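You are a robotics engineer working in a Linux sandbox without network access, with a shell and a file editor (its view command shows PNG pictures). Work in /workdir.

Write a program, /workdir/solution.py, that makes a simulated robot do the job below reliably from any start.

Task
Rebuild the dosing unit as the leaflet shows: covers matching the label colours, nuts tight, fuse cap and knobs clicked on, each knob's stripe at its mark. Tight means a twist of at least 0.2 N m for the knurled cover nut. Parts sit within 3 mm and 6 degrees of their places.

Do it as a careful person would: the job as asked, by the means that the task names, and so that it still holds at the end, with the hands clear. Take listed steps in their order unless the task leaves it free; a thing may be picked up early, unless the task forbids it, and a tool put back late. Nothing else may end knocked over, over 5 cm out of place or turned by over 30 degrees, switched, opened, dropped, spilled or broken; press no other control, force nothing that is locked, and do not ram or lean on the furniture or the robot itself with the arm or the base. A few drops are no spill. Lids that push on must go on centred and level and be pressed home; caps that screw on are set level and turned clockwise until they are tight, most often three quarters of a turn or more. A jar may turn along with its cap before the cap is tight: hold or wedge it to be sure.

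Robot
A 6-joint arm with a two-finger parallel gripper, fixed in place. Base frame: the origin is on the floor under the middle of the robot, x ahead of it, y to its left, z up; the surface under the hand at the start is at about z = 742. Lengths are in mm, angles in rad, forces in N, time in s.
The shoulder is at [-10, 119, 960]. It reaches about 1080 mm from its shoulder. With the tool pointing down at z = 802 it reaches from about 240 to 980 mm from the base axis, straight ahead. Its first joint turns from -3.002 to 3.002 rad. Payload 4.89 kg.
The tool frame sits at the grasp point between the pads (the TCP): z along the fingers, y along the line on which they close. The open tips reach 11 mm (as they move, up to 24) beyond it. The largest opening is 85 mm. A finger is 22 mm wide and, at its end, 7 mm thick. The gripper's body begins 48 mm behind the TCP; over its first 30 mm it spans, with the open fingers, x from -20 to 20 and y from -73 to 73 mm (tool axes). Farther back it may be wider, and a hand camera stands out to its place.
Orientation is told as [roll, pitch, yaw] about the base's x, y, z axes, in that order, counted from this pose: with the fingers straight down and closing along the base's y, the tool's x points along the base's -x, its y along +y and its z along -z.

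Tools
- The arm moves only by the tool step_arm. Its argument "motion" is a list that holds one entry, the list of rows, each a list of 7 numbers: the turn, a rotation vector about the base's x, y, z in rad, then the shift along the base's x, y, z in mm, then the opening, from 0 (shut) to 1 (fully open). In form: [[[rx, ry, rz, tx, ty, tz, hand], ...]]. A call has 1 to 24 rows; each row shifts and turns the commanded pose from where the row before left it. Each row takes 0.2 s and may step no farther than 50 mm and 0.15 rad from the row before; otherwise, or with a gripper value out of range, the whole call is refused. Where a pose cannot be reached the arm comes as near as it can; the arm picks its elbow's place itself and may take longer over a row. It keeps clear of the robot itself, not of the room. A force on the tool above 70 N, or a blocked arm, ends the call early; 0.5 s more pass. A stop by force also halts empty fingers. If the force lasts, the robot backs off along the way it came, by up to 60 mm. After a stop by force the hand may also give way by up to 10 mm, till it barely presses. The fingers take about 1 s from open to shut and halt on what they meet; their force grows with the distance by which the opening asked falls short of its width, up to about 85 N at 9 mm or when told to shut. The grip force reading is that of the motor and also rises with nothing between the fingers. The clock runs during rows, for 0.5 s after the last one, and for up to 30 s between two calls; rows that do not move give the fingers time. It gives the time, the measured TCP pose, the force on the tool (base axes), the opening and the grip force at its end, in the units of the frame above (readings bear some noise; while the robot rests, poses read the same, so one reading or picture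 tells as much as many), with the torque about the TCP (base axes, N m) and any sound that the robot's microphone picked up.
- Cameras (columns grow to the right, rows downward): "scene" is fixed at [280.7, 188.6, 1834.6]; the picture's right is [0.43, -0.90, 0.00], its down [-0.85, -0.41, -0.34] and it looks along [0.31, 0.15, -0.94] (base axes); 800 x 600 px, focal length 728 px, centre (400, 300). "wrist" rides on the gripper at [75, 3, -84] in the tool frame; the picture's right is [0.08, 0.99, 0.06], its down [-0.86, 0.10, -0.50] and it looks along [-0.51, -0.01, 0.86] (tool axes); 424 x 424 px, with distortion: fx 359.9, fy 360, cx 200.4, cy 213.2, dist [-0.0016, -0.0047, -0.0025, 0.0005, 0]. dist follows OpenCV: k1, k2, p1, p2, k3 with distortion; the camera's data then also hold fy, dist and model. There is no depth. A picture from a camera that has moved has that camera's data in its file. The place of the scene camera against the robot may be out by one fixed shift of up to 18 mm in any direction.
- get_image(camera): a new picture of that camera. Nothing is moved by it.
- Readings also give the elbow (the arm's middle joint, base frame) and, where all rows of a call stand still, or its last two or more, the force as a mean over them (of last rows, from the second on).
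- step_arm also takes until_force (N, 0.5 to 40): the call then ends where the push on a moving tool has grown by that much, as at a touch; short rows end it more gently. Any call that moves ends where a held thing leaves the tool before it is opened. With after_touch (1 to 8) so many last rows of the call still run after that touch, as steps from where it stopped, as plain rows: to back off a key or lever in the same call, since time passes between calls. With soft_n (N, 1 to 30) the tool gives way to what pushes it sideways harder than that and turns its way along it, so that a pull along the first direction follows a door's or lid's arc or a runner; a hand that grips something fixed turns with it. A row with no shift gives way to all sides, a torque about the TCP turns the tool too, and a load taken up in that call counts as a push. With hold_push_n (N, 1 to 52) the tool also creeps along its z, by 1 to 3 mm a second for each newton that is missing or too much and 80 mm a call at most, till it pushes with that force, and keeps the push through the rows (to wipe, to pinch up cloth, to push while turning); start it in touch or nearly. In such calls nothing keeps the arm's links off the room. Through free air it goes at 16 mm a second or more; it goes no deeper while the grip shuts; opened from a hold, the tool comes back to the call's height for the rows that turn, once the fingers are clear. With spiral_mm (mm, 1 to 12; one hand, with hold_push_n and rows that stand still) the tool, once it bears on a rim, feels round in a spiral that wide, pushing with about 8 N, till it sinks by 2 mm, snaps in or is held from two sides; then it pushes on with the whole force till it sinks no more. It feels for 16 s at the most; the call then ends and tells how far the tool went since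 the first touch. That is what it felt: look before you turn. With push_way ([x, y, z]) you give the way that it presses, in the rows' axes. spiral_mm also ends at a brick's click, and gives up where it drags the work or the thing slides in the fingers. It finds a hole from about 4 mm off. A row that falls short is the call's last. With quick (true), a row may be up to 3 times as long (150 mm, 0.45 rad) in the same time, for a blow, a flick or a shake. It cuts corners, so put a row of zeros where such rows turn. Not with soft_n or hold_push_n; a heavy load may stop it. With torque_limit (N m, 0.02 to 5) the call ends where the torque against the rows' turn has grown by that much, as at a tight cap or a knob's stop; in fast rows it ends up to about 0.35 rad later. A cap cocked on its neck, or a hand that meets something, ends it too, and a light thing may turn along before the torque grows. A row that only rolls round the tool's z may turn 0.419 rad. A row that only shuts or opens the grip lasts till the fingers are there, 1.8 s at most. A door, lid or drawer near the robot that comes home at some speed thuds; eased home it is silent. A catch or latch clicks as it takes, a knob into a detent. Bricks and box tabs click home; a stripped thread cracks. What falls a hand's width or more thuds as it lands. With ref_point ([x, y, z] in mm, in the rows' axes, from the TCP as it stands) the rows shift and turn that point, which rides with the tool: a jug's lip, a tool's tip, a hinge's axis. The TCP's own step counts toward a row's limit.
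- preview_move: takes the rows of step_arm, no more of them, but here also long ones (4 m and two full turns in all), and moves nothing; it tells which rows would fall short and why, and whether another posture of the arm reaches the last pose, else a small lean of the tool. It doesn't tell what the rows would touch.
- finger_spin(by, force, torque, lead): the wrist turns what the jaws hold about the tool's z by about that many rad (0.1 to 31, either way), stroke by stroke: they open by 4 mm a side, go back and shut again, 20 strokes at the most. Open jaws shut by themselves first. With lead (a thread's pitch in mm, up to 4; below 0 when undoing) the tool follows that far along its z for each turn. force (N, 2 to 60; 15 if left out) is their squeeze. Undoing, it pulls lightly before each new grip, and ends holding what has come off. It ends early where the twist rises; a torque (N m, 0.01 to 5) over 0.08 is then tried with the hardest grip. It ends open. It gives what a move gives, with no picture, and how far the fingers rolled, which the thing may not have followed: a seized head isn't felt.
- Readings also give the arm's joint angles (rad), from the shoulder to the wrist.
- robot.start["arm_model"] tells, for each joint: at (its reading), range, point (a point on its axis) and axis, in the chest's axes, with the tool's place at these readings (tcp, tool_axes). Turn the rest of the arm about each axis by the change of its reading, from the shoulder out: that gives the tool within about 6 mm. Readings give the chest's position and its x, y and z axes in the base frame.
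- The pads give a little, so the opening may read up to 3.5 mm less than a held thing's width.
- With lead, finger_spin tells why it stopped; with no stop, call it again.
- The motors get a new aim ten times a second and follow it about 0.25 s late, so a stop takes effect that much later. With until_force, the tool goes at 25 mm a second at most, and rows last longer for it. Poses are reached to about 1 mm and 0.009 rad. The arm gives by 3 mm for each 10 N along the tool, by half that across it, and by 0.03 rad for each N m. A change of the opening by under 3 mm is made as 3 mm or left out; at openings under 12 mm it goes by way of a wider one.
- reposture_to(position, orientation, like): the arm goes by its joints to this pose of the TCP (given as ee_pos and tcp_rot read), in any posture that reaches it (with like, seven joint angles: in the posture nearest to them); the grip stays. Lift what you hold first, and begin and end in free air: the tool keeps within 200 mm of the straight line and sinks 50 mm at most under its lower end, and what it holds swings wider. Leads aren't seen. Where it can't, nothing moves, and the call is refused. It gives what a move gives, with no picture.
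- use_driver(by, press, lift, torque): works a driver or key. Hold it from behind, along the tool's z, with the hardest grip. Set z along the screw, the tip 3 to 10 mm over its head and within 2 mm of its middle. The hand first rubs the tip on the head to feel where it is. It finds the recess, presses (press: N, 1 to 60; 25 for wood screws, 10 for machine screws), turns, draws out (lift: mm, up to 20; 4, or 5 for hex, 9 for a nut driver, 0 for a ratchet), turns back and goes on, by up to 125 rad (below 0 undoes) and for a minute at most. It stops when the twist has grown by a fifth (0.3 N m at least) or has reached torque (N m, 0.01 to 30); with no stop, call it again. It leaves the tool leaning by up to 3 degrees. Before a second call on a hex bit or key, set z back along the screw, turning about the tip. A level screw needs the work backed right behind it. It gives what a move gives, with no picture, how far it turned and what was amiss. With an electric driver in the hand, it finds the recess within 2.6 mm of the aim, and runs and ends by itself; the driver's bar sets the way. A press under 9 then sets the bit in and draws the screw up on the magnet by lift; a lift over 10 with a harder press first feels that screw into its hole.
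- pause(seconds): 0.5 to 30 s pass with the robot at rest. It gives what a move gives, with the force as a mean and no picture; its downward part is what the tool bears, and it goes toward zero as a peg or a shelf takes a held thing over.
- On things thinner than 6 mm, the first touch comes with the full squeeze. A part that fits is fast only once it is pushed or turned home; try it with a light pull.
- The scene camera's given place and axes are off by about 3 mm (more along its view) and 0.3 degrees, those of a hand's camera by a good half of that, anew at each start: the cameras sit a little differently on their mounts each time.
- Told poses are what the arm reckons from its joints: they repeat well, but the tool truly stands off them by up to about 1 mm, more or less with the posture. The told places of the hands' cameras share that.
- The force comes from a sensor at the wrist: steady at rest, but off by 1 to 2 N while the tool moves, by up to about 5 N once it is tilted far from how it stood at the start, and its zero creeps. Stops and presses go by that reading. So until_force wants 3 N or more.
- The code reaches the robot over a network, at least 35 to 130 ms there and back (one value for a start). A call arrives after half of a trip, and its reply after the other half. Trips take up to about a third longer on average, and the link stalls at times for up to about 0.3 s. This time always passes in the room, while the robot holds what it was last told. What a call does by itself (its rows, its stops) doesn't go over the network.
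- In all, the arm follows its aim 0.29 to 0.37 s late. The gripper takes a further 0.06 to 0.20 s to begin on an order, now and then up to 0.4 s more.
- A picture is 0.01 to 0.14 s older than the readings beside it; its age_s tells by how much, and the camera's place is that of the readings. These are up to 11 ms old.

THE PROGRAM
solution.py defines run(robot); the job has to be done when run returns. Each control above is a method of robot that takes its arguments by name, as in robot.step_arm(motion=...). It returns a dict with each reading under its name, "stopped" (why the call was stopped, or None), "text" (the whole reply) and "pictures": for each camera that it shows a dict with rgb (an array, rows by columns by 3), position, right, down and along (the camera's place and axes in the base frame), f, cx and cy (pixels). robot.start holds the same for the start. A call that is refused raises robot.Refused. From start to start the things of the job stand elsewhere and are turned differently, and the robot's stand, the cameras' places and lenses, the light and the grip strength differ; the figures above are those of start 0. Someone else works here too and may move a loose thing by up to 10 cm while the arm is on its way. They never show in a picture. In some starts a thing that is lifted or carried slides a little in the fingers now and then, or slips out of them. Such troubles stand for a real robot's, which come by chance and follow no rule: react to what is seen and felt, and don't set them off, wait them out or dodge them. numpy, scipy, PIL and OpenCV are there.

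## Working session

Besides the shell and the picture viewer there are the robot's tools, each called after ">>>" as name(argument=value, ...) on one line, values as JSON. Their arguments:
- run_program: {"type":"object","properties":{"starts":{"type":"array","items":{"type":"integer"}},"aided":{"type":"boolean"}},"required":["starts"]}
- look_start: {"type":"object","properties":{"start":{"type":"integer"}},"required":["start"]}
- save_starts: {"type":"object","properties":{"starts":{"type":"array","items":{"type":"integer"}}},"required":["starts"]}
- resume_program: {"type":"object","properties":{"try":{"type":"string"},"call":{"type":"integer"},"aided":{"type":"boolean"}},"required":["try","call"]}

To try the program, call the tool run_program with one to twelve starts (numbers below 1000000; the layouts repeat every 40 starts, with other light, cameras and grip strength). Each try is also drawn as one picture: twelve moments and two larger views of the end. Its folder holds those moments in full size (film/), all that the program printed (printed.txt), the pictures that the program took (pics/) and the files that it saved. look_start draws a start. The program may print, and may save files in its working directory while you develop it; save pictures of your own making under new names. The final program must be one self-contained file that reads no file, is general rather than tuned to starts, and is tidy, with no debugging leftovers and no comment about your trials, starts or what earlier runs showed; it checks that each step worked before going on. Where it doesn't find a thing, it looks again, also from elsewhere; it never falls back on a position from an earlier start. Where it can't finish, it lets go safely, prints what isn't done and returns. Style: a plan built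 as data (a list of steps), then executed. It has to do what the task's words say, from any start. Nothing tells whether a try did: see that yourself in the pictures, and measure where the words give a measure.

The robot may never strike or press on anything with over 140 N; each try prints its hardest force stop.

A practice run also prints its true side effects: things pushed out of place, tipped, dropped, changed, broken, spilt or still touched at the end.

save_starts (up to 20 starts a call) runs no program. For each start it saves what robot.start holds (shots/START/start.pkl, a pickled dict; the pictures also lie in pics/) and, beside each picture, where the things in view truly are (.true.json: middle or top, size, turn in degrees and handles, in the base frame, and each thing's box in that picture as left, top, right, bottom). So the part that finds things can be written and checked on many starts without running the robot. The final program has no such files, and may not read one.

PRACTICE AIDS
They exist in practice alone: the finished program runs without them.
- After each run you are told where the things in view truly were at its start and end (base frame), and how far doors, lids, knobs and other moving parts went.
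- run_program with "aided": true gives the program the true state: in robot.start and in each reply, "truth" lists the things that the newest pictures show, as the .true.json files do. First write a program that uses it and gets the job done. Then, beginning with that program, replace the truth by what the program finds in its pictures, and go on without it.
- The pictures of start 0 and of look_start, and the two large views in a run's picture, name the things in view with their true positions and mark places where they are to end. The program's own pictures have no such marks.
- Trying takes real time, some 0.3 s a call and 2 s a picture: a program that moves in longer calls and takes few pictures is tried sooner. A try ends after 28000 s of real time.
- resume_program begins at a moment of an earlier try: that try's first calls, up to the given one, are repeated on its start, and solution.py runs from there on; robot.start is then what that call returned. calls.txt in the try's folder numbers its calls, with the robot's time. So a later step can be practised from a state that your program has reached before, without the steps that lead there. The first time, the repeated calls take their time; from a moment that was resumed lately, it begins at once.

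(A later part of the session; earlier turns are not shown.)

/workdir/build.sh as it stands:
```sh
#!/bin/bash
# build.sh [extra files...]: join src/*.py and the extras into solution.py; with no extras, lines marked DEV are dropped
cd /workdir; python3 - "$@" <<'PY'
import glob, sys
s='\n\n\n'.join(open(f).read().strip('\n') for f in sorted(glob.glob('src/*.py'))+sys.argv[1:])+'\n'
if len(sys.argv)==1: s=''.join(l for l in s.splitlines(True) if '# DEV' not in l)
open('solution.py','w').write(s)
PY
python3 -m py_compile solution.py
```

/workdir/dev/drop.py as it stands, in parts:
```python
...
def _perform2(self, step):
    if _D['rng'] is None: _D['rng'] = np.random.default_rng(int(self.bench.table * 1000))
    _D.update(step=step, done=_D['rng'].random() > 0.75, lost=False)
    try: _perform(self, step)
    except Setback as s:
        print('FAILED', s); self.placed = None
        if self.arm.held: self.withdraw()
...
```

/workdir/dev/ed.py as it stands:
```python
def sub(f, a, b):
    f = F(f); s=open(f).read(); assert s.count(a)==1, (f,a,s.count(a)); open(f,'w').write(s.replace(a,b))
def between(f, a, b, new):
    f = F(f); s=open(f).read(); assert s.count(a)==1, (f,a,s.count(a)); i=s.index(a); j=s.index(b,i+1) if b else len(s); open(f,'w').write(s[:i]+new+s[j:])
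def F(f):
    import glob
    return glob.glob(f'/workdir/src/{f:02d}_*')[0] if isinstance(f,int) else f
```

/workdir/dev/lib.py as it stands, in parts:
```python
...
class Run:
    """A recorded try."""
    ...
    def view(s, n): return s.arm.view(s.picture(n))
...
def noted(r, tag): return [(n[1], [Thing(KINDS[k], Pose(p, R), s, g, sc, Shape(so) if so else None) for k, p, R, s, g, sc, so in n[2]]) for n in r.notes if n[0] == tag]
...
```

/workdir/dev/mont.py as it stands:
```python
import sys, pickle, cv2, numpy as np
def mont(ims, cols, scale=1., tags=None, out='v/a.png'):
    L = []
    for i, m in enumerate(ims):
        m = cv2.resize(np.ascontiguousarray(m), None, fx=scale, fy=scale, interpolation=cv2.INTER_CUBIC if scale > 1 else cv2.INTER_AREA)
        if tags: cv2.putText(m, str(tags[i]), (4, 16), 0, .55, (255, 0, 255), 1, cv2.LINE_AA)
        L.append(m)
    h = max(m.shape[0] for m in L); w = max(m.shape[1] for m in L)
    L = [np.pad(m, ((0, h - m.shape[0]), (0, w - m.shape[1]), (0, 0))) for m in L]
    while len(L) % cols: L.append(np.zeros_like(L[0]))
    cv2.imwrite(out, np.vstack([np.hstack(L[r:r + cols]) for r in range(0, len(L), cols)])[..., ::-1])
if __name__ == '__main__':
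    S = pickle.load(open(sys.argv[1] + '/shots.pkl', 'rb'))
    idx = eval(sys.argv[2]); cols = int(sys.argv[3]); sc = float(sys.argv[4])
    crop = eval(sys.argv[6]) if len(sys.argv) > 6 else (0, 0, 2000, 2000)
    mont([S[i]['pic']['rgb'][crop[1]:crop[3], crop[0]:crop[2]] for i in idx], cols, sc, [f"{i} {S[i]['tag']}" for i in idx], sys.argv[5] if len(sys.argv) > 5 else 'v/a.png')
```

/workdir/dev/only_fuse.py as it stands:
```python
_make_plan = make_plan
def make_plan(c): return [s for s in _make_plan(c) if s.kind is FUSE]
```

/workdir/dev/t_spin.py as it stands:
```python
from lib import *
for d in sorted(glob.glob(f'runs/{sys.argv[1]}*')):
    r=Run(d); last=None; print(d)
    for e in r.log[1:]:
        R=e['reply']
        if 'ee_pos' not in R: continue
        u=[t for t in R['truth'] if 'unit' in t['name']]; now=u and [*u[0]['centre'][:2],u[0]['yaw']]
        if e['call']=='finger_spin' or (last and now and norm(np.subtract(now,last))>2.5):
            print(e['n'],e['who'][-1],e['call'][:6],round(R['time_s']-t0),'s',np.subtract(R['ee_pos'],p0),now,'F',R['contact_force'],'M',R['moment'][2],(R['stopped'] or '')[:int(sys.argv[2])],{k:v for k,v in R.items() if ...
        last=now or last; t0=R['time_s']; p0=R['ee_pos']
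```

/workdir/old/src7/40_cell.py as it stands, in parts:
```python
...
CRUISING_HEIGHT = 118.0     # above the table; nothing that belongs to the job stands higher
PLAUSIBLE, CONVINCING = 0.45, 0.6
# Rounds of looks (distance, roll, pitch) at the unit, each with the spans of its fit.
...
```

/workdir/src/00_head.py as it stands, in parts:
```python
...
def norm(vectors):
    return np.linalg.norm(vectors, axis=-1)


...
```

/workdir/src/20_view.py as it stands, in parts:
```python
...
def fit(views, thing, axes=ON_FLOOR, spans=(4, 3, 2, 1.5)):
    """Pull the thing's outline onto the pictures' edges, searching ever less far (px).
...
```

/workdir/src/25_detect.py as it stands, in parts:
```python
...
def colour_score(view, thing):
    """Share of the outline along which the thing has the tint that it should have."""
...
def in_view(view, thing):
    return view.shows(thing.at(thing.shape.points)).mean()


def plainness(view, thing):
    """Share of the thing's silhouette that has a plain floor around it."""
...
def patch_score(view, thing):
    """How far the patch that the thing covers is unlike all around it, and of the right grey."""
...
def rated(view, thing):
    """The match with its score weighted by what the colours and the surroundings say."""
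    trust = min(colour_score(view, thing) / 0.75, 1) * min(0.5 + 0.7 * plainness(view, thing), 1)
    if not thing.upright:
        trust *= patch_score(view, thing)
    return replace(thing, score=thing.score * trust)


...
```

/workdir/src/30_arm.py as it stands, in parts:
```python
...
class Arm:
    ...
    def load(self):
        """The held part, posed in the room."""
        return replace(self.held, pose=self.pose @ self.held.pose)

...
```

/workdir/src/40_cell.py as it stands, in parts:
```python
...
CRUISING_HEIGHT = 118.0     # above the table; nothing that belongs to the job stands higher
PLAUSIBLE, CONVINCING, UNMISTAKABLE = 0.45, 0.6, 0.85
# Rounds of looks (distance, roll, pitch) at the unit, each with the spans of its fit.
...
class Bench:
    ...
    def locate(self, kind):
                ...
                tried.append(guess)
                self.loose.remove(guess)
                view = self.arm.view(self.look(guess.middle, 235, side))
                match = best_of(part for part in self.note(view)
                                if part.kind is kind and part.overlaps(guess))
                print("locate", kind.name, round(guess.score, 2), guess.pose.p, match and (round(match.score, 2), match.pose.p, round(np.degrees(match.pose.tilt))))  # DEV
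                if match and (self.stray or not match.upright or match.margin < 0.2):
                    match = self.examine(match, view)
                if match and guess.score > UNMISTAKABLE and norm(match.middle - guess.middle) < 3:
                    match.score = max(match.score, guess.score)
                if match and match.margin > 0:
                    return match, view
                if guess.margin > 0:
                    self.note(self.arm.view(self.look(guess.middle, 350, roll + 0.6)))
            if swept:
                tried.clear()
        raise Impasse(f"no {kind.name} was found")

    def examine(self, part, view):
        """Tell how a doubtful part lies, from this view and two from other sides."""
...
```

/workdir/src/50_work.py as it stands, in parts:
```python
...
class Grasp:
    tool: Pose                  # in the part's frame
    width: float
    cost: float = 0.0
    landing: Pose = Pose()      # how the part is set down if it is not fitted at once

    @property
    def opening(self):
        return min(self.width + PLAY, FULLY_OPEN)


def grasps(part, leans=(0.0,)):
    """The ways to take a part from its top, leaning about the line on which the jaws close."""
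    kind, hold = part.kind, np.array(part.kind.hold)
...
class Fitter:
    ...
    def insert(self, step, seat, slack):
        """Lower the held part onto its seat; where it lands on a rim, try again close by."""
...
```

>>> run_program(starts=[277], aided=true)

```text
start 277: the program ran to its end; ended at 632 s after 199 calls; force stops 0; side effects: none; picture: runs/037_start277/film.png
truly, at the start (base frame, mm): white dosing unit middle [485.0, 348.0, 790.0], turned 164.0 degrees; cream squeeze tube middle [637.0, 700.0, 761.0], turned -15.0 degrees; orange roller hub middle [531.0, 606.0, 763.0], turned 81.0 degrees; red pump cover middle [635.0, 791.0, 761.0], turned 171.0 degrees; cream squeeze tube middle [531.0, 692.0, 761.0], turned 19.0 degrees; orange roller hub middle [428.0, 772.0, 763.0], turned -179.0 degrees; blue pump cover middle [495.0, 783.0, 761.0], turned 92.0 degrees; cream squeeze tube middle [637.0, 114.0, 760.0], turned -28.0 degrees; orange roller hub middle [738.0, 41.0, 763.0], turned -82.0 degrees; yellow pump cover middle [741.0, 127.0, 760.0], turned 114.0 degrees; ceramic fuse middle [238.0, -113.0, 751.0], turned 100.0 degrees; knurled cover nut middle [440.0, 718.0, 757.0], turned -139.0 degrees; knurled cover nut middle [439.0, 675.0, 757.0], turned -131.0 degrees; black speed knob middle [675.0, 56.0, 758.0], turned -37.0 degrees; knurled cover nut middle [439.0, 610.0, 757.0], turned 167.0 degrees; knurled cover nut middle [512.0, 71.0, 757.0], turned -178.0 degrees
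truly, at the end (base frame, mm): white dosing unit middle [485.0, 348.0, 790.0], turned 164.0 degrees; cream squeeze tube middle [637.0, 700.0, 761.0], turned -15.0 degrees; orange roller hub middle [531.0, 606.0, 763.0], turned 81.0 degrees; red pump cover middle [635.0, 791.0, 761.0], turned 171.0 degrees; cream squeeze tube middle [531.0, 692.0, 761.0], turned 19.0 degrees; orange roller hub middle [428.0, 772.0, 763.0], turned -179.0 degrees; blue pump cover middle [495.0, 783.0, 761.0], turned 92.0 degrees; cream squeeze tube middle [637.0, 114.0, 760.0], turned -28.0 degrees; orange roller hub middle [738.0, 41.0, 763.0], turned -82.0 degrees; yellow pump cover middle [741.0, 127.0, 760.0], turned 114.0 degrees; ceramic fuse middle [238.0, -113.0, 751.0], turned 100.0 degrees; knurled cover nut middle [440.0, 718.0, 757.0], turned -139.0 degrees; knurled cover nut middle [439.0, 675.0, 757.0], turned -131.0 degrees; black speed knob middle [675.0, 56.0, 758.0], turned -37.0 degrees; knurled cover nut middle [439.0, 610.0, 757.0], turned 167.0 degrees; knurled cover nut middle [512.0, 71.0, 757.0], turned -178.0 degrees
```

```bash
cd /workdir && ./build.sh && d=runs/$(ls runs | tail -1); echo $d; grep -E "^grasp|^locate|examined|set down|SETBACK|FAILED|ALL DONE|LOST|top at|^real" $d/printed.txt | cut -c1-160 | head -50
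```

```text
runs/037_start277
locate fuse 0.53 [508.32 645.73 749.73] None
locate fuse 0.59 [182.88  -5.41 745.73] None
locate fuse 0.5 [521.72 571.3  745.73] None
locate fuse 0.46 [642.14 650.77 749.73] None
locate fuse 0.5 [ 221.12 -115.55  750.6 ] (0.67, array([ 249.81, -107.19,  745.73]), 0)
examined 4 0.61 [ 220.47 -116.54  750.6 ] 90
locate fuse 0.61 [ 220.47 -116.54  750.6 ] None
locate fuse 0.71 [ 220.59 -116.22  750.6 ] None
locate fuse 0.54 [357.62  26.89 745.73] None
locate fuse 0.55 [590.27  93.8  745.73] None
locate fuse 0.56 [596.8  657.15 749.73] None
locate fuse 0.63 [ 614.68 -206.07  745.73] None
locate fuse 0.63 [ 611.01 -210.84  745.73] (0.57, array([ 611.44, -210.13,  745.73]), 0)
examined 1 0.49 [ 618.38 -207.91  748.95] 13
locate fuse 0.44 [151.34 331.51 750.6 ] None
locate fuse 0.46 [357.18  79.59 745.73] None
locate fuse 0.52 [590.55 104.72 749.73] None
locate fuse 0.47 [ 263.42 -102.72  745.73] None
locate fuse 0.47 [ 573.63 -108.61  745.73] None
locate fuse 0.49 [508.38 652.04 749.73] None
FAILED no fuse was found
real 713 cpu 253
```

```bash
cd /workdir && python3 - <<'E'
import sys,re; sys.path.insert(0,'dev')
from lib import *
for d in ('036_start277','037_start277'):
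    r=Run('runs/'+d); n,(p,)=[x for x in noted(r,'examined') if not x[1][0].upright][0]
    for k in r.pics:
        v=r.view(k)
        if in_view(v,p)>.98 and norm(v.camera.p-p.middle)<420:
            q=fit([v],p)[0]
            print(d[:3],k,'raw %.2f col %.2f plain %.2f patch %.2f -> %.2f'%(q.score,colour_score(v,q),plainness(v,q),patch_score(v,q),rated(v,q).score))
T,Fa=[],[]
for f in sorted(glob.glob('runs/*/log.pkl')):
    D=pickle.load(open(f,'rb'))
    tr=[t['centre'] for x in D['log'] for t in x['reply'].get('truth') or [] if 'ceramic' in t['name']]
    for n in D['notes']:
        if n[0]=='examined' and n[2][0][0]=='fuse' and abs(n[2][0][2][2,2])<.7 and tr:
            (T if norm(np.subtract(tr,n[2][0][1])).min()<25 else Fa).append(round(n[2][0][5],2))
print('true',sorted(T)); print('false',sorted(Fa)[-20:])
E
```

```text
036 36 raw 0.71 col 1.00 plain 0.48 patch 1.10 -> 0.65
036 59 raw 0.87 col 1.00 plain 0.82 patch 1.09 -> 0.95
036 63 raw 0.83 col 1.00 plain 0.70 patch 0.82 -> 0.68
036 65 raw 0.71 col 1.00 plain 0.47 patch 0.76 -> 0.45
036 68 raw 0.70 col 1.00 plain 0.67 patch 0.76 -> 0.51
036 71 raw 0.79 col 1.00 plain 0.70 patch 0.94 -> 0.74
036 111 raw 0.83 col 1.00 plain 0.36 patch 1.10 -> 0.69
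036 152 raw 0.83 col 1.00 plain 0.34 patch 1.10 -> 0.67
036 174 raw 0.78 col 1.00 plain 0.42 patch 0.86 -> 0.53
036 176 raw 0.76 col 1.00 plain 0.40 patch 0.74 -> 0.44
036 179 raw 0.62 col 1.00 plain 0.38 patch 0.71 -> 0.34
036 182 raw 0.72 col 1.00 plain 0.64 patch 0.74 -> 0.51
036 185 raw 0.64 col 1.00 plain 0.44 patch 0.75 -> 0.39
036 188 raw 0.76 col 1.00 plain 0.38 patch 0.69 -> 0.40
037 38 raw 0.73 col 1.00 plain 0.48 patch 1.10 -> 0.67
037 58 raw 0.84 col 1.00 plain 0.62 patch 1.07 -> 0.84
037 60 raw 0.71 col 1.00 plain 0.37 patch 0.70 -> 0.38
037 63 raw 0.66 col 1.00 plain 0.55 patch 0.76 -> 0.44
037 66 raw 0.69 col 1.00 plain 0.39 patch 0.71 -> 0.38
037 96 raw 0.72 col 1.00 plain 0.52 patch 1.03 -> 0.64
037 98 raw 0.86 col 1.00 plain 0.67 patch 1.07 -> 0.89
037 100 raw 0.72 col 1.00 plain 0.72 patch 0.82 -> 0.59
037 170 raw 0.84 col 1.00 plain 0.32 patch 1.03 -> 0.62
037 192 raw 0.74 col 1.00 plain 0.37 patch 0.83 -> 0.47
true [0.56, 0.61, 0.75, 0.75, 0.76, 0.76, 0.76, 0.76, 0.76, 0.77, 0.78, 0.78, 0.78, 0.79, 0.79, 0.8, 0.8, 0.8, 0.8, 0.8, 0.81, 0.82, 0.85, 0.86, 0.86, 0.91]
false [0.27, 0.28, 0.29, 0.29, 0.31, 0.34, 0.44, 0.47]
```

```bash
cd /workdir/dev && python3 - <<'E'
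from ed import *
sub(40,'PLAUSIBLE, CONVINCING, UNMISTAKABLE = 0.45, 0.6, 0.85','PLAUSIBLE, CONVINCING = 0.45, 0.6')
sub(40,'''                if match and guess.score > UNMISTAKABLE and norm(match.middle - guess.middle) < 3:
                    match.score = max(match.score, guess.score)
                if match and match.margin > 0:
''','''                elif not match and guess.seems_toppled:
                    match = self.examine(guess, view)
                if match and (match.margin > 0 or match.seems_toppled):
''')
sub(10,'''    @property
    def middle(self):''','''    @property
    def seems_toppled(self):
        """Whether it lies there clearly enough to be believed after looks from three sides."""
        return not self.upright and self.score > 0.53

    @property
    def middle(self):''')
E
cd .. && ./build.sh dev/wrap.py dev/only_fuse.py
```

```text
(no output)
```

>>> run_program(starts=[277], aided=true)

```text
start 277: the program ran to its end; ended at 854 s after 291 calls; force stops 0; side effects: none; picture: runs/038_start277/film.png
truly, at the start (base frame, mm): white dosing unit middle [485.0, 348.0, 790.0], turned 164.0 degrees; cream squeeze tube middle [637.0, 700.0, 761.0], turned -15.0 degrees; orange roller hub middle [531.0, 606.0, 763.0], turned 81.0 degrees; red pump cover middle [635.0, 791.0, 761.0], turned 171.0 degrees; cream squeeze tube middle [531.0, 692.0, 761.0], turned 19.0 degrees; orange roller hub middle [428.0, 772.0, 763.0], turned -179.0 degrees; blue pump cover middle [495.0, 783.0, 761.0], turned 92.0 degrees; cream squeeze tube middle [637.0, 114.0, 760.0], turned -28.0 degrees; orange roller hub middle [738.0, 41.0, 763.0], turned -82.0 degrees; yellow pump cover middle [741.0, 127.0, 760.0],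 turned 114.0 degrees; ceramic fuse middle [238.0, -113.0, 751.0], turned 100.0 degrees; knurled cover nut middle [440.0, 718.0, 757.0], turned -139.0 degrees; knurled cover nut middle [439.0, 675.0, 757.0], turned -131.0 degrees; black speed knob middle [675.0, 56.0, 758.0], turned -37.0 degrees; knurled cover nut middle [439.0, 610.0, 757.0], turned 167.0 degrees; knurled cover nut middle [512.0, 71.0, 757.0], turned -178.0 degrees
truly, at the end (base frame, mm): white dosing unit middle [485.0, 348.0, 790.0], turned 164.0 degrees; cream squeeze tube middle [637.0, 700.0, 761.0], turned -15.0 degrees; orange roller hub middle [531.0, 606.0, 763.0], turned 81.0 degrees; red pump cover middle [635.0, 791.0, 761.0], turned 171.0 degrees; cream squeeze tube middle [531.0, 692.0, 761.0], turned 19.0 degrees; orange roller hub middle [428.0, 772.0, 763.0], turned -179.0 degrees; blue pump cover middle [495.0, 783.0, 761.0], turned 92.0 degrees; cream squeeze tube middle [637.0, 114.0, 760.0], turned -28.0 degrees; orange roller hub middle [738.0, 41.0, 763.0], turned -82.0 degrees; yellow pump cover middle [741.0, 127.0, 760.0], turned 114.0 degrees; ceramic fuse middle [457.0, 412.0, 821.0], turned 2.0 degrees; knurled cover nut middle [440.0, 718.0, 757.0], turned -139.0 degrees; knurled cover nut middle [439.0, 675.0, 757.0], turned -131.0 degrees; black speed knob middle [675.0, 56.0, 758.0], turned -37.0 degrees; knurled cover nut middle [439.0, 610.0, 757.0], turned 167.0 degrees; knurled cover nut middle [512.0, 71.0, 757.0], turned -178.0 degrees
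```

```bash
cd /workdir && ./build.sh && d=runs/$(ls runs | tail -1); echo $d; grep -E "^grasp|^locate|examined|set down|SETBACK|FAILED|ALL DONE|LOST|top at|^real" $d/printed.txt | cut -c1-160 | head -40
```

```text
runs/038_start277
locate fuse 0.49 [588.5   97.   749.73] None
locate fuse 0.53 [182.94  -5.49 745.73] None
locate fuse 0.54 [126.14 249.24 745.73] None
locate fuse 0.58 [643.25 646.17 749.73] None
locate fuse 0.75 [ 220.19 -115.98  750.6 ] None
examined 4 0.8 [ 220.46 -115.89  750.6 ] 90
locate fuse 0.6 [588.66  90.1  749.73] None
locate fuse 0.56 [ 252.18 -116.73  745.73] None
locate fuse 0.55 [517.85 639.31 745.73] None
locate fuse 0.64 [ 613.96 -205.96  745.73] (0.64, array([ 610.13, -204.6 ,  745.73]), 0)
examined 1 0.44 [ 613.53 -199.06  751.36] 11
locate fuse 0.48 [649.05 650.41 749.73] None
locate fuse 0.69 [ 219.73 -117.2   750.6 ] (0.62, array([ 249.41, -104.76,  745.73]), 0)
examined 2 0.69 [ 220.45 -116.51  750.6 ] 90
grasp -42.4 lean 0.87 cost 9.0 gaps [50.0, -3.3]
set down at [ 0.67  0.52 -0.1 ]
locate fuse 1.0 [640.33 492.26 750.6 ] (0.92, array([630.03, 519.65, 750.6 ]), 90)
examined 5 0.75 [656.35 494.84 750.6 ] 90
locate fuse 0.51 [645.46 648.79 749.73] None
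locate fuse 0.44 [ 613.53 -199.06  751.36] None
locate fuse 0.86 [630.87 519.91 750.6 ] (0.84, array([630.37, 519.49, 750.6 ]), 90)
examined 4 0.78 [630.41 519.46 750.6 ] 90
grasp 39.6 lean 0.35 cost -5.9 gaps [50.0, 26.2]
set down at [-0.25 -0.21 -0.6 ]
locate fuse 0.57 [633.15 506.5  745.73] None
locate fuse 0.49 [584.66  86.11 749.73] None
locate fuse 0.53 [599.81 665.37 749.73] None
locate fuse 0.75 [554.71 499.82 750.6 ] (0.82, array([555.36, 499.07, 750.6 ]), 90)
examined 6 0.87 [555.26 499.55 750.6 ] 90
locate fuse 0.77 [555.02 499.24 750.6 ] (0.83, array([555.16, 499.01, 750.6 ]), 90)
examined 6 0.85 [555.01 499.54 750.6 ] 90
grasp 36.2 lean 0.35 cost -2.0 gaps [50.0, 12.4]
SETBACK the fingers missed the fuse 
locate fuse 0.85 [555.01 499.54 750.6 ] (0.83, array([565.37, 481.33, 750.6 ]), 90)
examined 5 0.81 [565.68 481.31 750.6 ] 90
locate fuse 0.58 [570.13 484.24 745.73] None
locate fuse 0.55 [563.07 482.   745.73] (0.84, array([565.03, 480.94, 750.6 ]), 90)
examined 4 0.79 [565.42 481.28 750.6 ] 90
grasp 74.1 lean 0.54 cost -45.1 gaps [50.0, 7.9]
set down at [-0.02  0.26  0.48]
```

```bash
cd /workdir && sed -i 's/except Setback as s:/except (Setback, Impasse) as s:/' dev/drop.py && ./build.sh dev/wrap.py dev/drop.py
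```

```text
(no output)
```

>>> run_program(starts=[1003,1012,1031], aided=true)

```text
start 1003: the simulator could not run this start; take another

start 1012: the simulator could not run this start; take another

start 1031: the simulator could not run this start; take another
```

```bash
cd /workdir && ./build.sh && for d in runs/039*; do echo $d; python3 - $d <<'E'
import sys,re
t=open(sys.argv[1]+'/printed.txt').read()
for s in t.split('===== ')[1:]:
    sb=[x[:60] for x in re.findall(r'(?:SETBACK|FAILED) (.*)',s) if 'DROP' not in x]
    n=s.count('set down at')
    if n or sb: print('  ',s.split('[')[0],'drop' if 'DROP' in s else '','setdowns',n,'examined',s.count('examined '),sb)
print('drops',t.count('SETBACK the arm was stopped (DROP'),re.findall(r'real.*',t))
E
done
```

```text
runs/039_start1003
   tube  drop setdowns 0 examined 3 ['the fingers met something beside the tube ']
   red cover  drop setdowns 1 examined 1 []
drops 6 []
runs/039_start1012
   tube   setdowns 0 examined 0 ['the tube is no longer where it was ']
   tube   setdowns 1 examined 0 []
   tube  drop setdowns 1 examined 1 []
   hub  drop setdowns 2 examined 4 []
   red cover   setdowns 1 examined 0 []
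   blue cover  drop setdowns 1 examined 1 []
drops 4 []
runs/039_start1031
   tube   setdowns 1 examined 0 []
   tube  drop setdowns 1 examined 1 []
   hub  drop setdowns 2 examined 6 []
drops 3 []
```

```bash
cd /workdir && df -h . /tmp | cat; free -m; du -sh runs shots; for d in runs/039*; do echo $d; ls $d | tr '\n' ' '; ls -l --time-style=full-iso $d/printed.txt | cut -c20-80; tail -n 3 $d/printed.txt | cut -c1-220; done
```

```text
Filesystem      Size  Used Avail Use% Mounted on
/dev/vda        252G  6.2G   75G   8% /
/dev/vda        252G  6.2G   75G   8% /
               total        used        free      shared  buff/cache   available
Mem:            3984         344        3459          13         435        3640
Swap:              0           0           0
4.6G	runs
172M	shots
runs/039_start1003
pics printed.txt solution.py agent 33901 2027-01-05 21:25:03.747023763 +0000 runs/039_star
  #306 examine/look get_image
examined 90 0.76 [586.48 536.97 730.37] 0
grasp 33.8 lean 0.0 cost 0.0 gaps [50.0, 34.5]
runs/039_start1012
pics printed.txt solution.py agent 44836 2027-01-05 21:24:56.884001554 +0000 runs/039_star
  #386 feel_top/shift 13 {'until_force': 10} t1071.2 [537.9, 204.3, 851.9] [0.004, 0.002, -0.44] F[0.0, 0.4, 0.9] Mz0.0 w0.0/30.6 {'stopped in row 13': 'TOUCH'}
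top at 0.1 
===== nut [-135.84   53.     21.  ]
runs/039_start1031
pics printed.txt solution.py agent 41802 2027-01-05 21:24:55.643516025 +0000 runs/039_star
  #360 let_go/grip 1  t1035.5 [692.8, 366.9, 841.3] [0.0, 0.004, 0.847] F[1.0, -0.3, 0.7] Mz0.01 w33.6/0.1 
  #361 perform/let_go 4  t1037.0 [692.1, 366.6, 878.9] [0.0, 0.004, 0.847] F[0.9, -0.2, 0.2] Mz-0.01 w33.6/0.1 
  #362 feel_top/grip 1  t1038.5 [692.1, 366.6, 878.8] [0.002, 0.004, 0.847] F[1.3, -0.1, -0.1] Mz-0.01 w0.0/76.0 
```

```bash
cd /workdir && ./build.sh dev/wrap.py dev/drop.py
```

```text
(no output)
```

>>> run_program(starts=[1006,1017,1033], aided=true)

```text
start 1006: the program ran to its end; ended at 4679 s after 1429 calls; force stops 0; side effects: none; picture: runs/040_start1006/film.png
truly, at the start (base frame, mm): white dosing unit middle [655.0, 264.0, 773.0], turned -142.0 degrees; cream squeeze tube middle [724.0, 715.0, 744.0], turned 145.0 degrees; orange roller hub middle [675.0, 497.0, 747.0], turned -126.0 degrees; red pump cover middle [614.0, 674.0, 744.0], turned -174.0 degrees; cream squeeze tube middle [928.0, 38.0, 744.0], turned -162.0 degrees; orange roller hub middle [506.0, 647.0, 747.0], turned 179.0 degrees; blue pump cover middle [651.0, 583.0, 744.0], turned 13.0 degrees; cream squeeze tube middle [792.0, 600.0, 744.0], turned -42.0 degrees; orange roller hub middle [907.0, -42.0, 747.0], turned -42.0 degrees; yellow pump cover middle [803.0, 60.0, 744.0], turned 71.0 degrees; ceramic fuse middle [661.0, -20.0, 752.0], turned -16.0 degrees; knurled cover nut middle [539.0, 598.0, 740.0], turned 65.0 degrees; knurled cover nut middle [569.0, 555.0, 740.0], turned 44.0 degrees; black speed knob middle [836.0, 9.0, 742.0], turned -60.0 degrees; knurled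 cover nut middle [591.0, 457.0, 740.0], turned 12.0 degrees; knurled cover nut middle [747.0, 100.0, 740.0], turned -135.0 degrees
truly, at the end (base frame, mm): white dosing unit middle [655.0, 265.0, 773.0], turned -142.0 degrees; cream squeeze tube middle [668.0, 250.0, 797.0], turned -142.0 degrees; red pump cover middle [745.0, 297.0, 812.0], turned -142.0 degrees; cream squeeze tube middle [597.0, 194.0, 797.0], turned -142.0 degrees; blue pump cover middle [674.0, 241.0, 812.0], turned 38.0 degrees; cream squeeze tube middle [739.0, 306.0, 797.0], turned -142.0 degrees; yellow pump cover middle [603.0, 186.0, 812.0], turned 38.0 degrees; ceramic fuse middle [933.0, -105.0, 739.0], turned 106.0 degrees; knurled cover nut middle [631.0, 235.0, 818.0], turned 27.0 degrees; knurled cover nut middle [646.0, 192.0, 813.0], turned 103.0 degrees; black speed knob middle [551.0, 251.0, 795.0], turned -143.0 degrees; knurled cover nut middle [717.0, 248.0, 818.0], turned 34.0 degrees; knurled cover nut middle [702.0, 291.0, 818.0], turned -54.0 degrees; black speed knob middle [622.0, 307.0, 795.0], turned -142.0 degrees; knurled cover nut middle [560.0, 179.0, 818.0], turned -104.0 degrees; knurled cover nut middle [788.0, 304.0, 818.0], turned 91.0 degrees

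start 1017: the program ran to its end; ended at 5442 s after 1578 calls; force stops 0; side effects: none; picture: runs/040_start1017/film.png
truly, at the start (base frame, mm): white dosing unit middle [681.0, 13.0, 775.0], turned 177.0 degrees; cream squeeze tube middle [970.0, 277.0, 745.0], turned 124.0 degrees; orange roller hub middle [854.0, 256.0, 748.0], turned 77.0 degrees; red pump cover middle [962.0, 386.0, 745.0], turned -81.0 degrees; cream squeeze tube middle [844.0, -240.0, 745.0], turned 154.0 degrees; orange roller hub middle [734.0, 432.0, 748.0], turned 150.0 degrees; blue pump cover middle [734.0, -205.0, 745.0], turned -156.0 degrees; cream squeeze tube middle [826.0, 420.0, 745.0], turned 64.0 degrees; orange roller hub middle [850.0, -316.0, 748.0], turned -40.0 degrees; yellow pump cover middle [846.0, 323.0, 745.0], turned -150.0 degrees; ceramic fuse middle [663.0, -353.0, 753.0], turned 144.0 degrees; knurled cover nut middle [737.0, 359.0, 741.0], turned -33.0 degrees; knurled cover nut middle [742.0, 312.0, 741.0], turned -150.0 degrees; black speed knob middle [767.0, 238.0, 743.0], turned 0.0 degrees; knurled cover nut middle [757.0, -288.0, 741.0], turned -109.0 degrees; knurled cover nut middle [608.0, -197.0, 741.0], turned 39.0 degrees
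truly, at the end (base frame, mm): white dosing unit middle [680.0, 12.0, 775.0], turned 178.0 degrees; cream squeeze tube middle [680.0, -8.0, 798.0], turned 177.0 degrees; red pump cover middle [770.0, -22.0, 814.0], turned -2.0 degrees; cream squeeze tube middle [771.0, -11.0, 798.0], turned 178.0 degrees; blue pump cover middle [679.0, -18.0, 814.0], turned 178.0 degrees; cream squeeze tube middle [589.0, -4.0, 798.0], turned 178.0 degrees; yellow pump cover middle [588.0, -14.0, 814.0], turned 177.0 degrees; knurled cover nut middle [642.0, 5.0, 819.0], turned -19.0 degrees; knurled cover nut middle [716.0, -42.0, 819.0], turned -168.0 degrees; black speed knob middle [682.0, 66.0, 796.0], turned 177.0 degrees; knurled cover nut middle [551.0, 9.0, 815.0], turned 113.0 degrees; knurled cover nut middle [624.0, -38.0, 815.0], turned 22.0 degrees; black speed knob middle [591.0, 69.0, 796.0], turned 177.0 degrees; knurled cover nut middle [807.0, -45.0, 819.0], turned -98.0 degrees; knurled cover nut middle [733.0, 2.0, 819.0], turned 89.0 degrees; black speed knob middle [774.0, 62.0, 796.0], turned 178.0 degrees

start 1033: the program ran to its end; ended at 6369 s after 1967 calls; force stops 0; side effects: faucet leaflet tipped; faucet leaflet was pushed out of place; dosing tray r was pushed out of place; dosing tray l was pushed out of place; picture: runs/040_start1033/film.png
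truly, at the start (base frame, mm): white dosing unit middle [575.0, 398.0, 789.0], turned 89.0 degrees; cream squeeze tube middle [707.0, 172.0, 759.0], turned -150.0 degrees; orange roller hub middle [543.0, 600.0, 762.0], turned -42.0 degrees; red pump cover middle [627.0, 639.0, 760.0], turned -15.0 degrees; cream squeeze tube middle [543.0, 676.0, 760.0], turned 2.0 degrees; orange roller hub middle [443.0, 812.0, 762.0], turned -124.0 degrees; blue pump cover middle [534.0, 783.0, 760.0], turned 106.0 degrees; cream squeeze tube middle [600.0, 182.0, 759.0], turned -56.0 degrees; orange roller hub middle [708.0, 98.0, 762.0], turned -147.0 degrees; yellow pump cover middle [655.0, 784.0, 760.0], turned -111.0 degrees; ceramic fuse middle [556.0, -5.0, 767.0], turned 32.0 degrees; knurled cover nut middle [478.0, 724.0, 756.0], turned 81.0 degrees; knurled cover nut middle [486.0, 656.0, 756.0], turned -35.0 degrees; black speed knob middle [647.0, 113.0, 757.0], turned -103.0 degrees; knurled cover nut middle [472.0, 598.0, 756.0], turned -66.0 degrees; knurled cover nut middle [465.0, 168.0, 755.0], turned 69.0 degrees
truly, at the end (base frame, mm): white dosing unit middle [610.0, 585.0, 789.0], turned 102.0 degrees; cream squeeze tube middle [590.0, 580.0, 812.0], turned 102.0 degrees; red pump cover middle [599.0, 490.0, 827.0], turned -78.0 degrees; cream squeeze tube middle [609.0, 492.0, 812.0], turned 102.0 degrees; blue pump cover middle [580.0, 578.0, 827.0], turned 102.0 degrees; cream squeeze tube middle [573.0, 669.0, 812.0], turned 102.0 degrees; yellow pump cover middle [562.0, 668.0, 827.0], turned -78.0 degrees; ceramic fuse middle [653.0, 640.0, 820.0], turned 130.0 degrees; knurled cover nut middle [566.0, 537.0, 833.0], turned 101.0 degrees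; knurled cover nut middle [612.0, 531.0, 833.0], turned 51.0 degrees; black speed knob middle [470.0, 152.0, 760.0], turned -143.0 degrees; knurled cover nut middle [585.0, 449.0, 833.0], turned 14.0 degrees; knurled cover nut middle [575.0, 709.0, 828.0], turned 34.0 degrees; black speed knob middle [680.0, 507.0, 810.0], turned 102.0 degrees; knurled cover nut middle [594.0, 620.0, 833.0], turned 27.0 degrees; knurled cover nut middle [548.0, 626.0, 828.0], turned -88.0 degrees
```

```bash
cd /workdir && ./build.sh && cat > dev/t_stress.py <<'E'
import sys,re,glob
for d in sorted(glob.glob(f'runs/{sys.argv[1]}*')):
    t=open(d+'/printed.txt').read(); print(d)
    for s in t.split('===== ')[1:]:
        sb=[x[:60] for x in re.findall(r'(?:SETBACK|FAILED) (.*)',s) if 'DROP' not in x]
        n=s.count('set down at')
        if n or sb: print('  ',s.split('[')[0],'drop' if 'DROP' in s else '','setdowns',n,'examined',s.count('examined '),sb[:4])
    print('drops',t.count('SETBACK the arm was stopped (DROP'),re.findall(r'real.*',t))
E
python3 dev/t_stress.py 040
```

```text
runs/040_start1006
   tube   setdowns 1 examined 3 []
   hub  drop setdowns 1 examined 4 []
   hub   setdowns 2 examined 5 []
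   nut  drop setdowns 2 examined 7 []
   fuse   setdowns 0 examined 20 ['the fingers met something beside the fuse ', 'the fuse is out of reach ', 'the fingers missed the fuse ', 'the fuse is out of reach ']
   fuse cap  drop setdowns 3 examined 7 []
   knob  drop setdowns 1 examined 4 []
   knob   setdowns 1 examined 3 []
drops 15 ['real 4623 cpu 1663']
runs/040_start1017
   tube  drop setdowns 1 examined 3 []
   tube  drop setdowns 1 examined 4 []
   tube  drop setdowns 1 examined 4 []
   hub  drop setdowns 0 examined 3 ['the hub is no longer where it was ']
   hub  drop setdowns 2 examined 6 []
   red cover  drop setdowns 1 examined 1 []
   nut  drop setdowns 3 examined 8 []
   nut   setdowns 1 examined 3 []
   fuse  drop setdowns 1 examined 4 []
   fuse cap  drop setdowns 2 examined 11 []
   knob  drop setdowns 8 examined 18 ['the knob could not be stood up within reach ']
drops 18 ['real 5536 cpu 1961']
runs/040_start1033
   yellow cover  drop setdowns 1 examined 1 []
   nut  drop setdowns 1 examined 4 []
   nut  drop setdowns 2 examined 14 ['the arm was stopped (stopped in row 2: the held thing left t']
   fuse  drop setdowns 3 examined 15 ['the fingers met something beside the fuse ', 'the fingers met something beside the fuse ', 'the fingers met something beside the fuse ', 'the fingers met something beside the fuse ']
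   fuse cap   setdowns 0 examined 30 ['the fingers met something beside the fuse cap ', 'the fingers met something beside the fuse cap ', 'the fuse cap is no longer where it was ', 'the fingers met something beside the fuse cap ']
   knob   setdowns 1 examined 4 ['the fingers missed the knob ', 'the fingers met something beside the knob ']
   knob   setdowns 2 examined 4 []
   knob   setdowns 0 examined 0 ['no knob was found']
drops 11 ['real 6517 cpu 2443']
```

```bash
cd /workdir && ls && wc -l src/*.py solution.py && python3 dev/t_spin.py 040_start1033 12 | cut -c1-220 | head -60
```

```text
__pycache__
build.sh
dev
old
pics
runs
shots
solution.py
src
start0
v
    91 src/00_head.py
   217 src/10_shapes.py
   270 src/20_view.py
   182 src/25_detect.py
   202 src/30_arm.py
    61 src/35_relief.py
   301 src/40_cell.py
   490 src/50_work.py
    75 src/60_plan.py
  1875 solution.py
  3764 total
runs/040_start1033
569 screw finger 67 s [-0.6  0.4 -2.3] [574.0, 397.0, 89.0] F [0.1, -0.3, 0.5] M 0.0  {'fingers rolled': 17.977}
572 screw finger 72 s [-0.9  0.4 -1.5] [574.0, 397.0, 89.0] F [-0.3, 0.2, -0.6] M 0.0 the twist at {'fingers rolled': 13.439}
676 fly step_a 5 s [-218.2  409.2  119.6] [609.0, 585.0, 102.0] F [-0.9, -0.3, -2.9] M -0.08  {}
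848 screw finger 68 s [ 0.   1.2 -2. ] [610.0, 585.0, 102.0] F [-0.3, 0.0, -0.7] M 0.01  {'fingers rolled': 18.675}
851 screw finger 70 s [-0.4  0.1 -2.1] [610.0, 585.0, 102.0] F [0.1, -0.3, -0.3] M 0.01 the twist at {'fingers rolled': 12.601}
```

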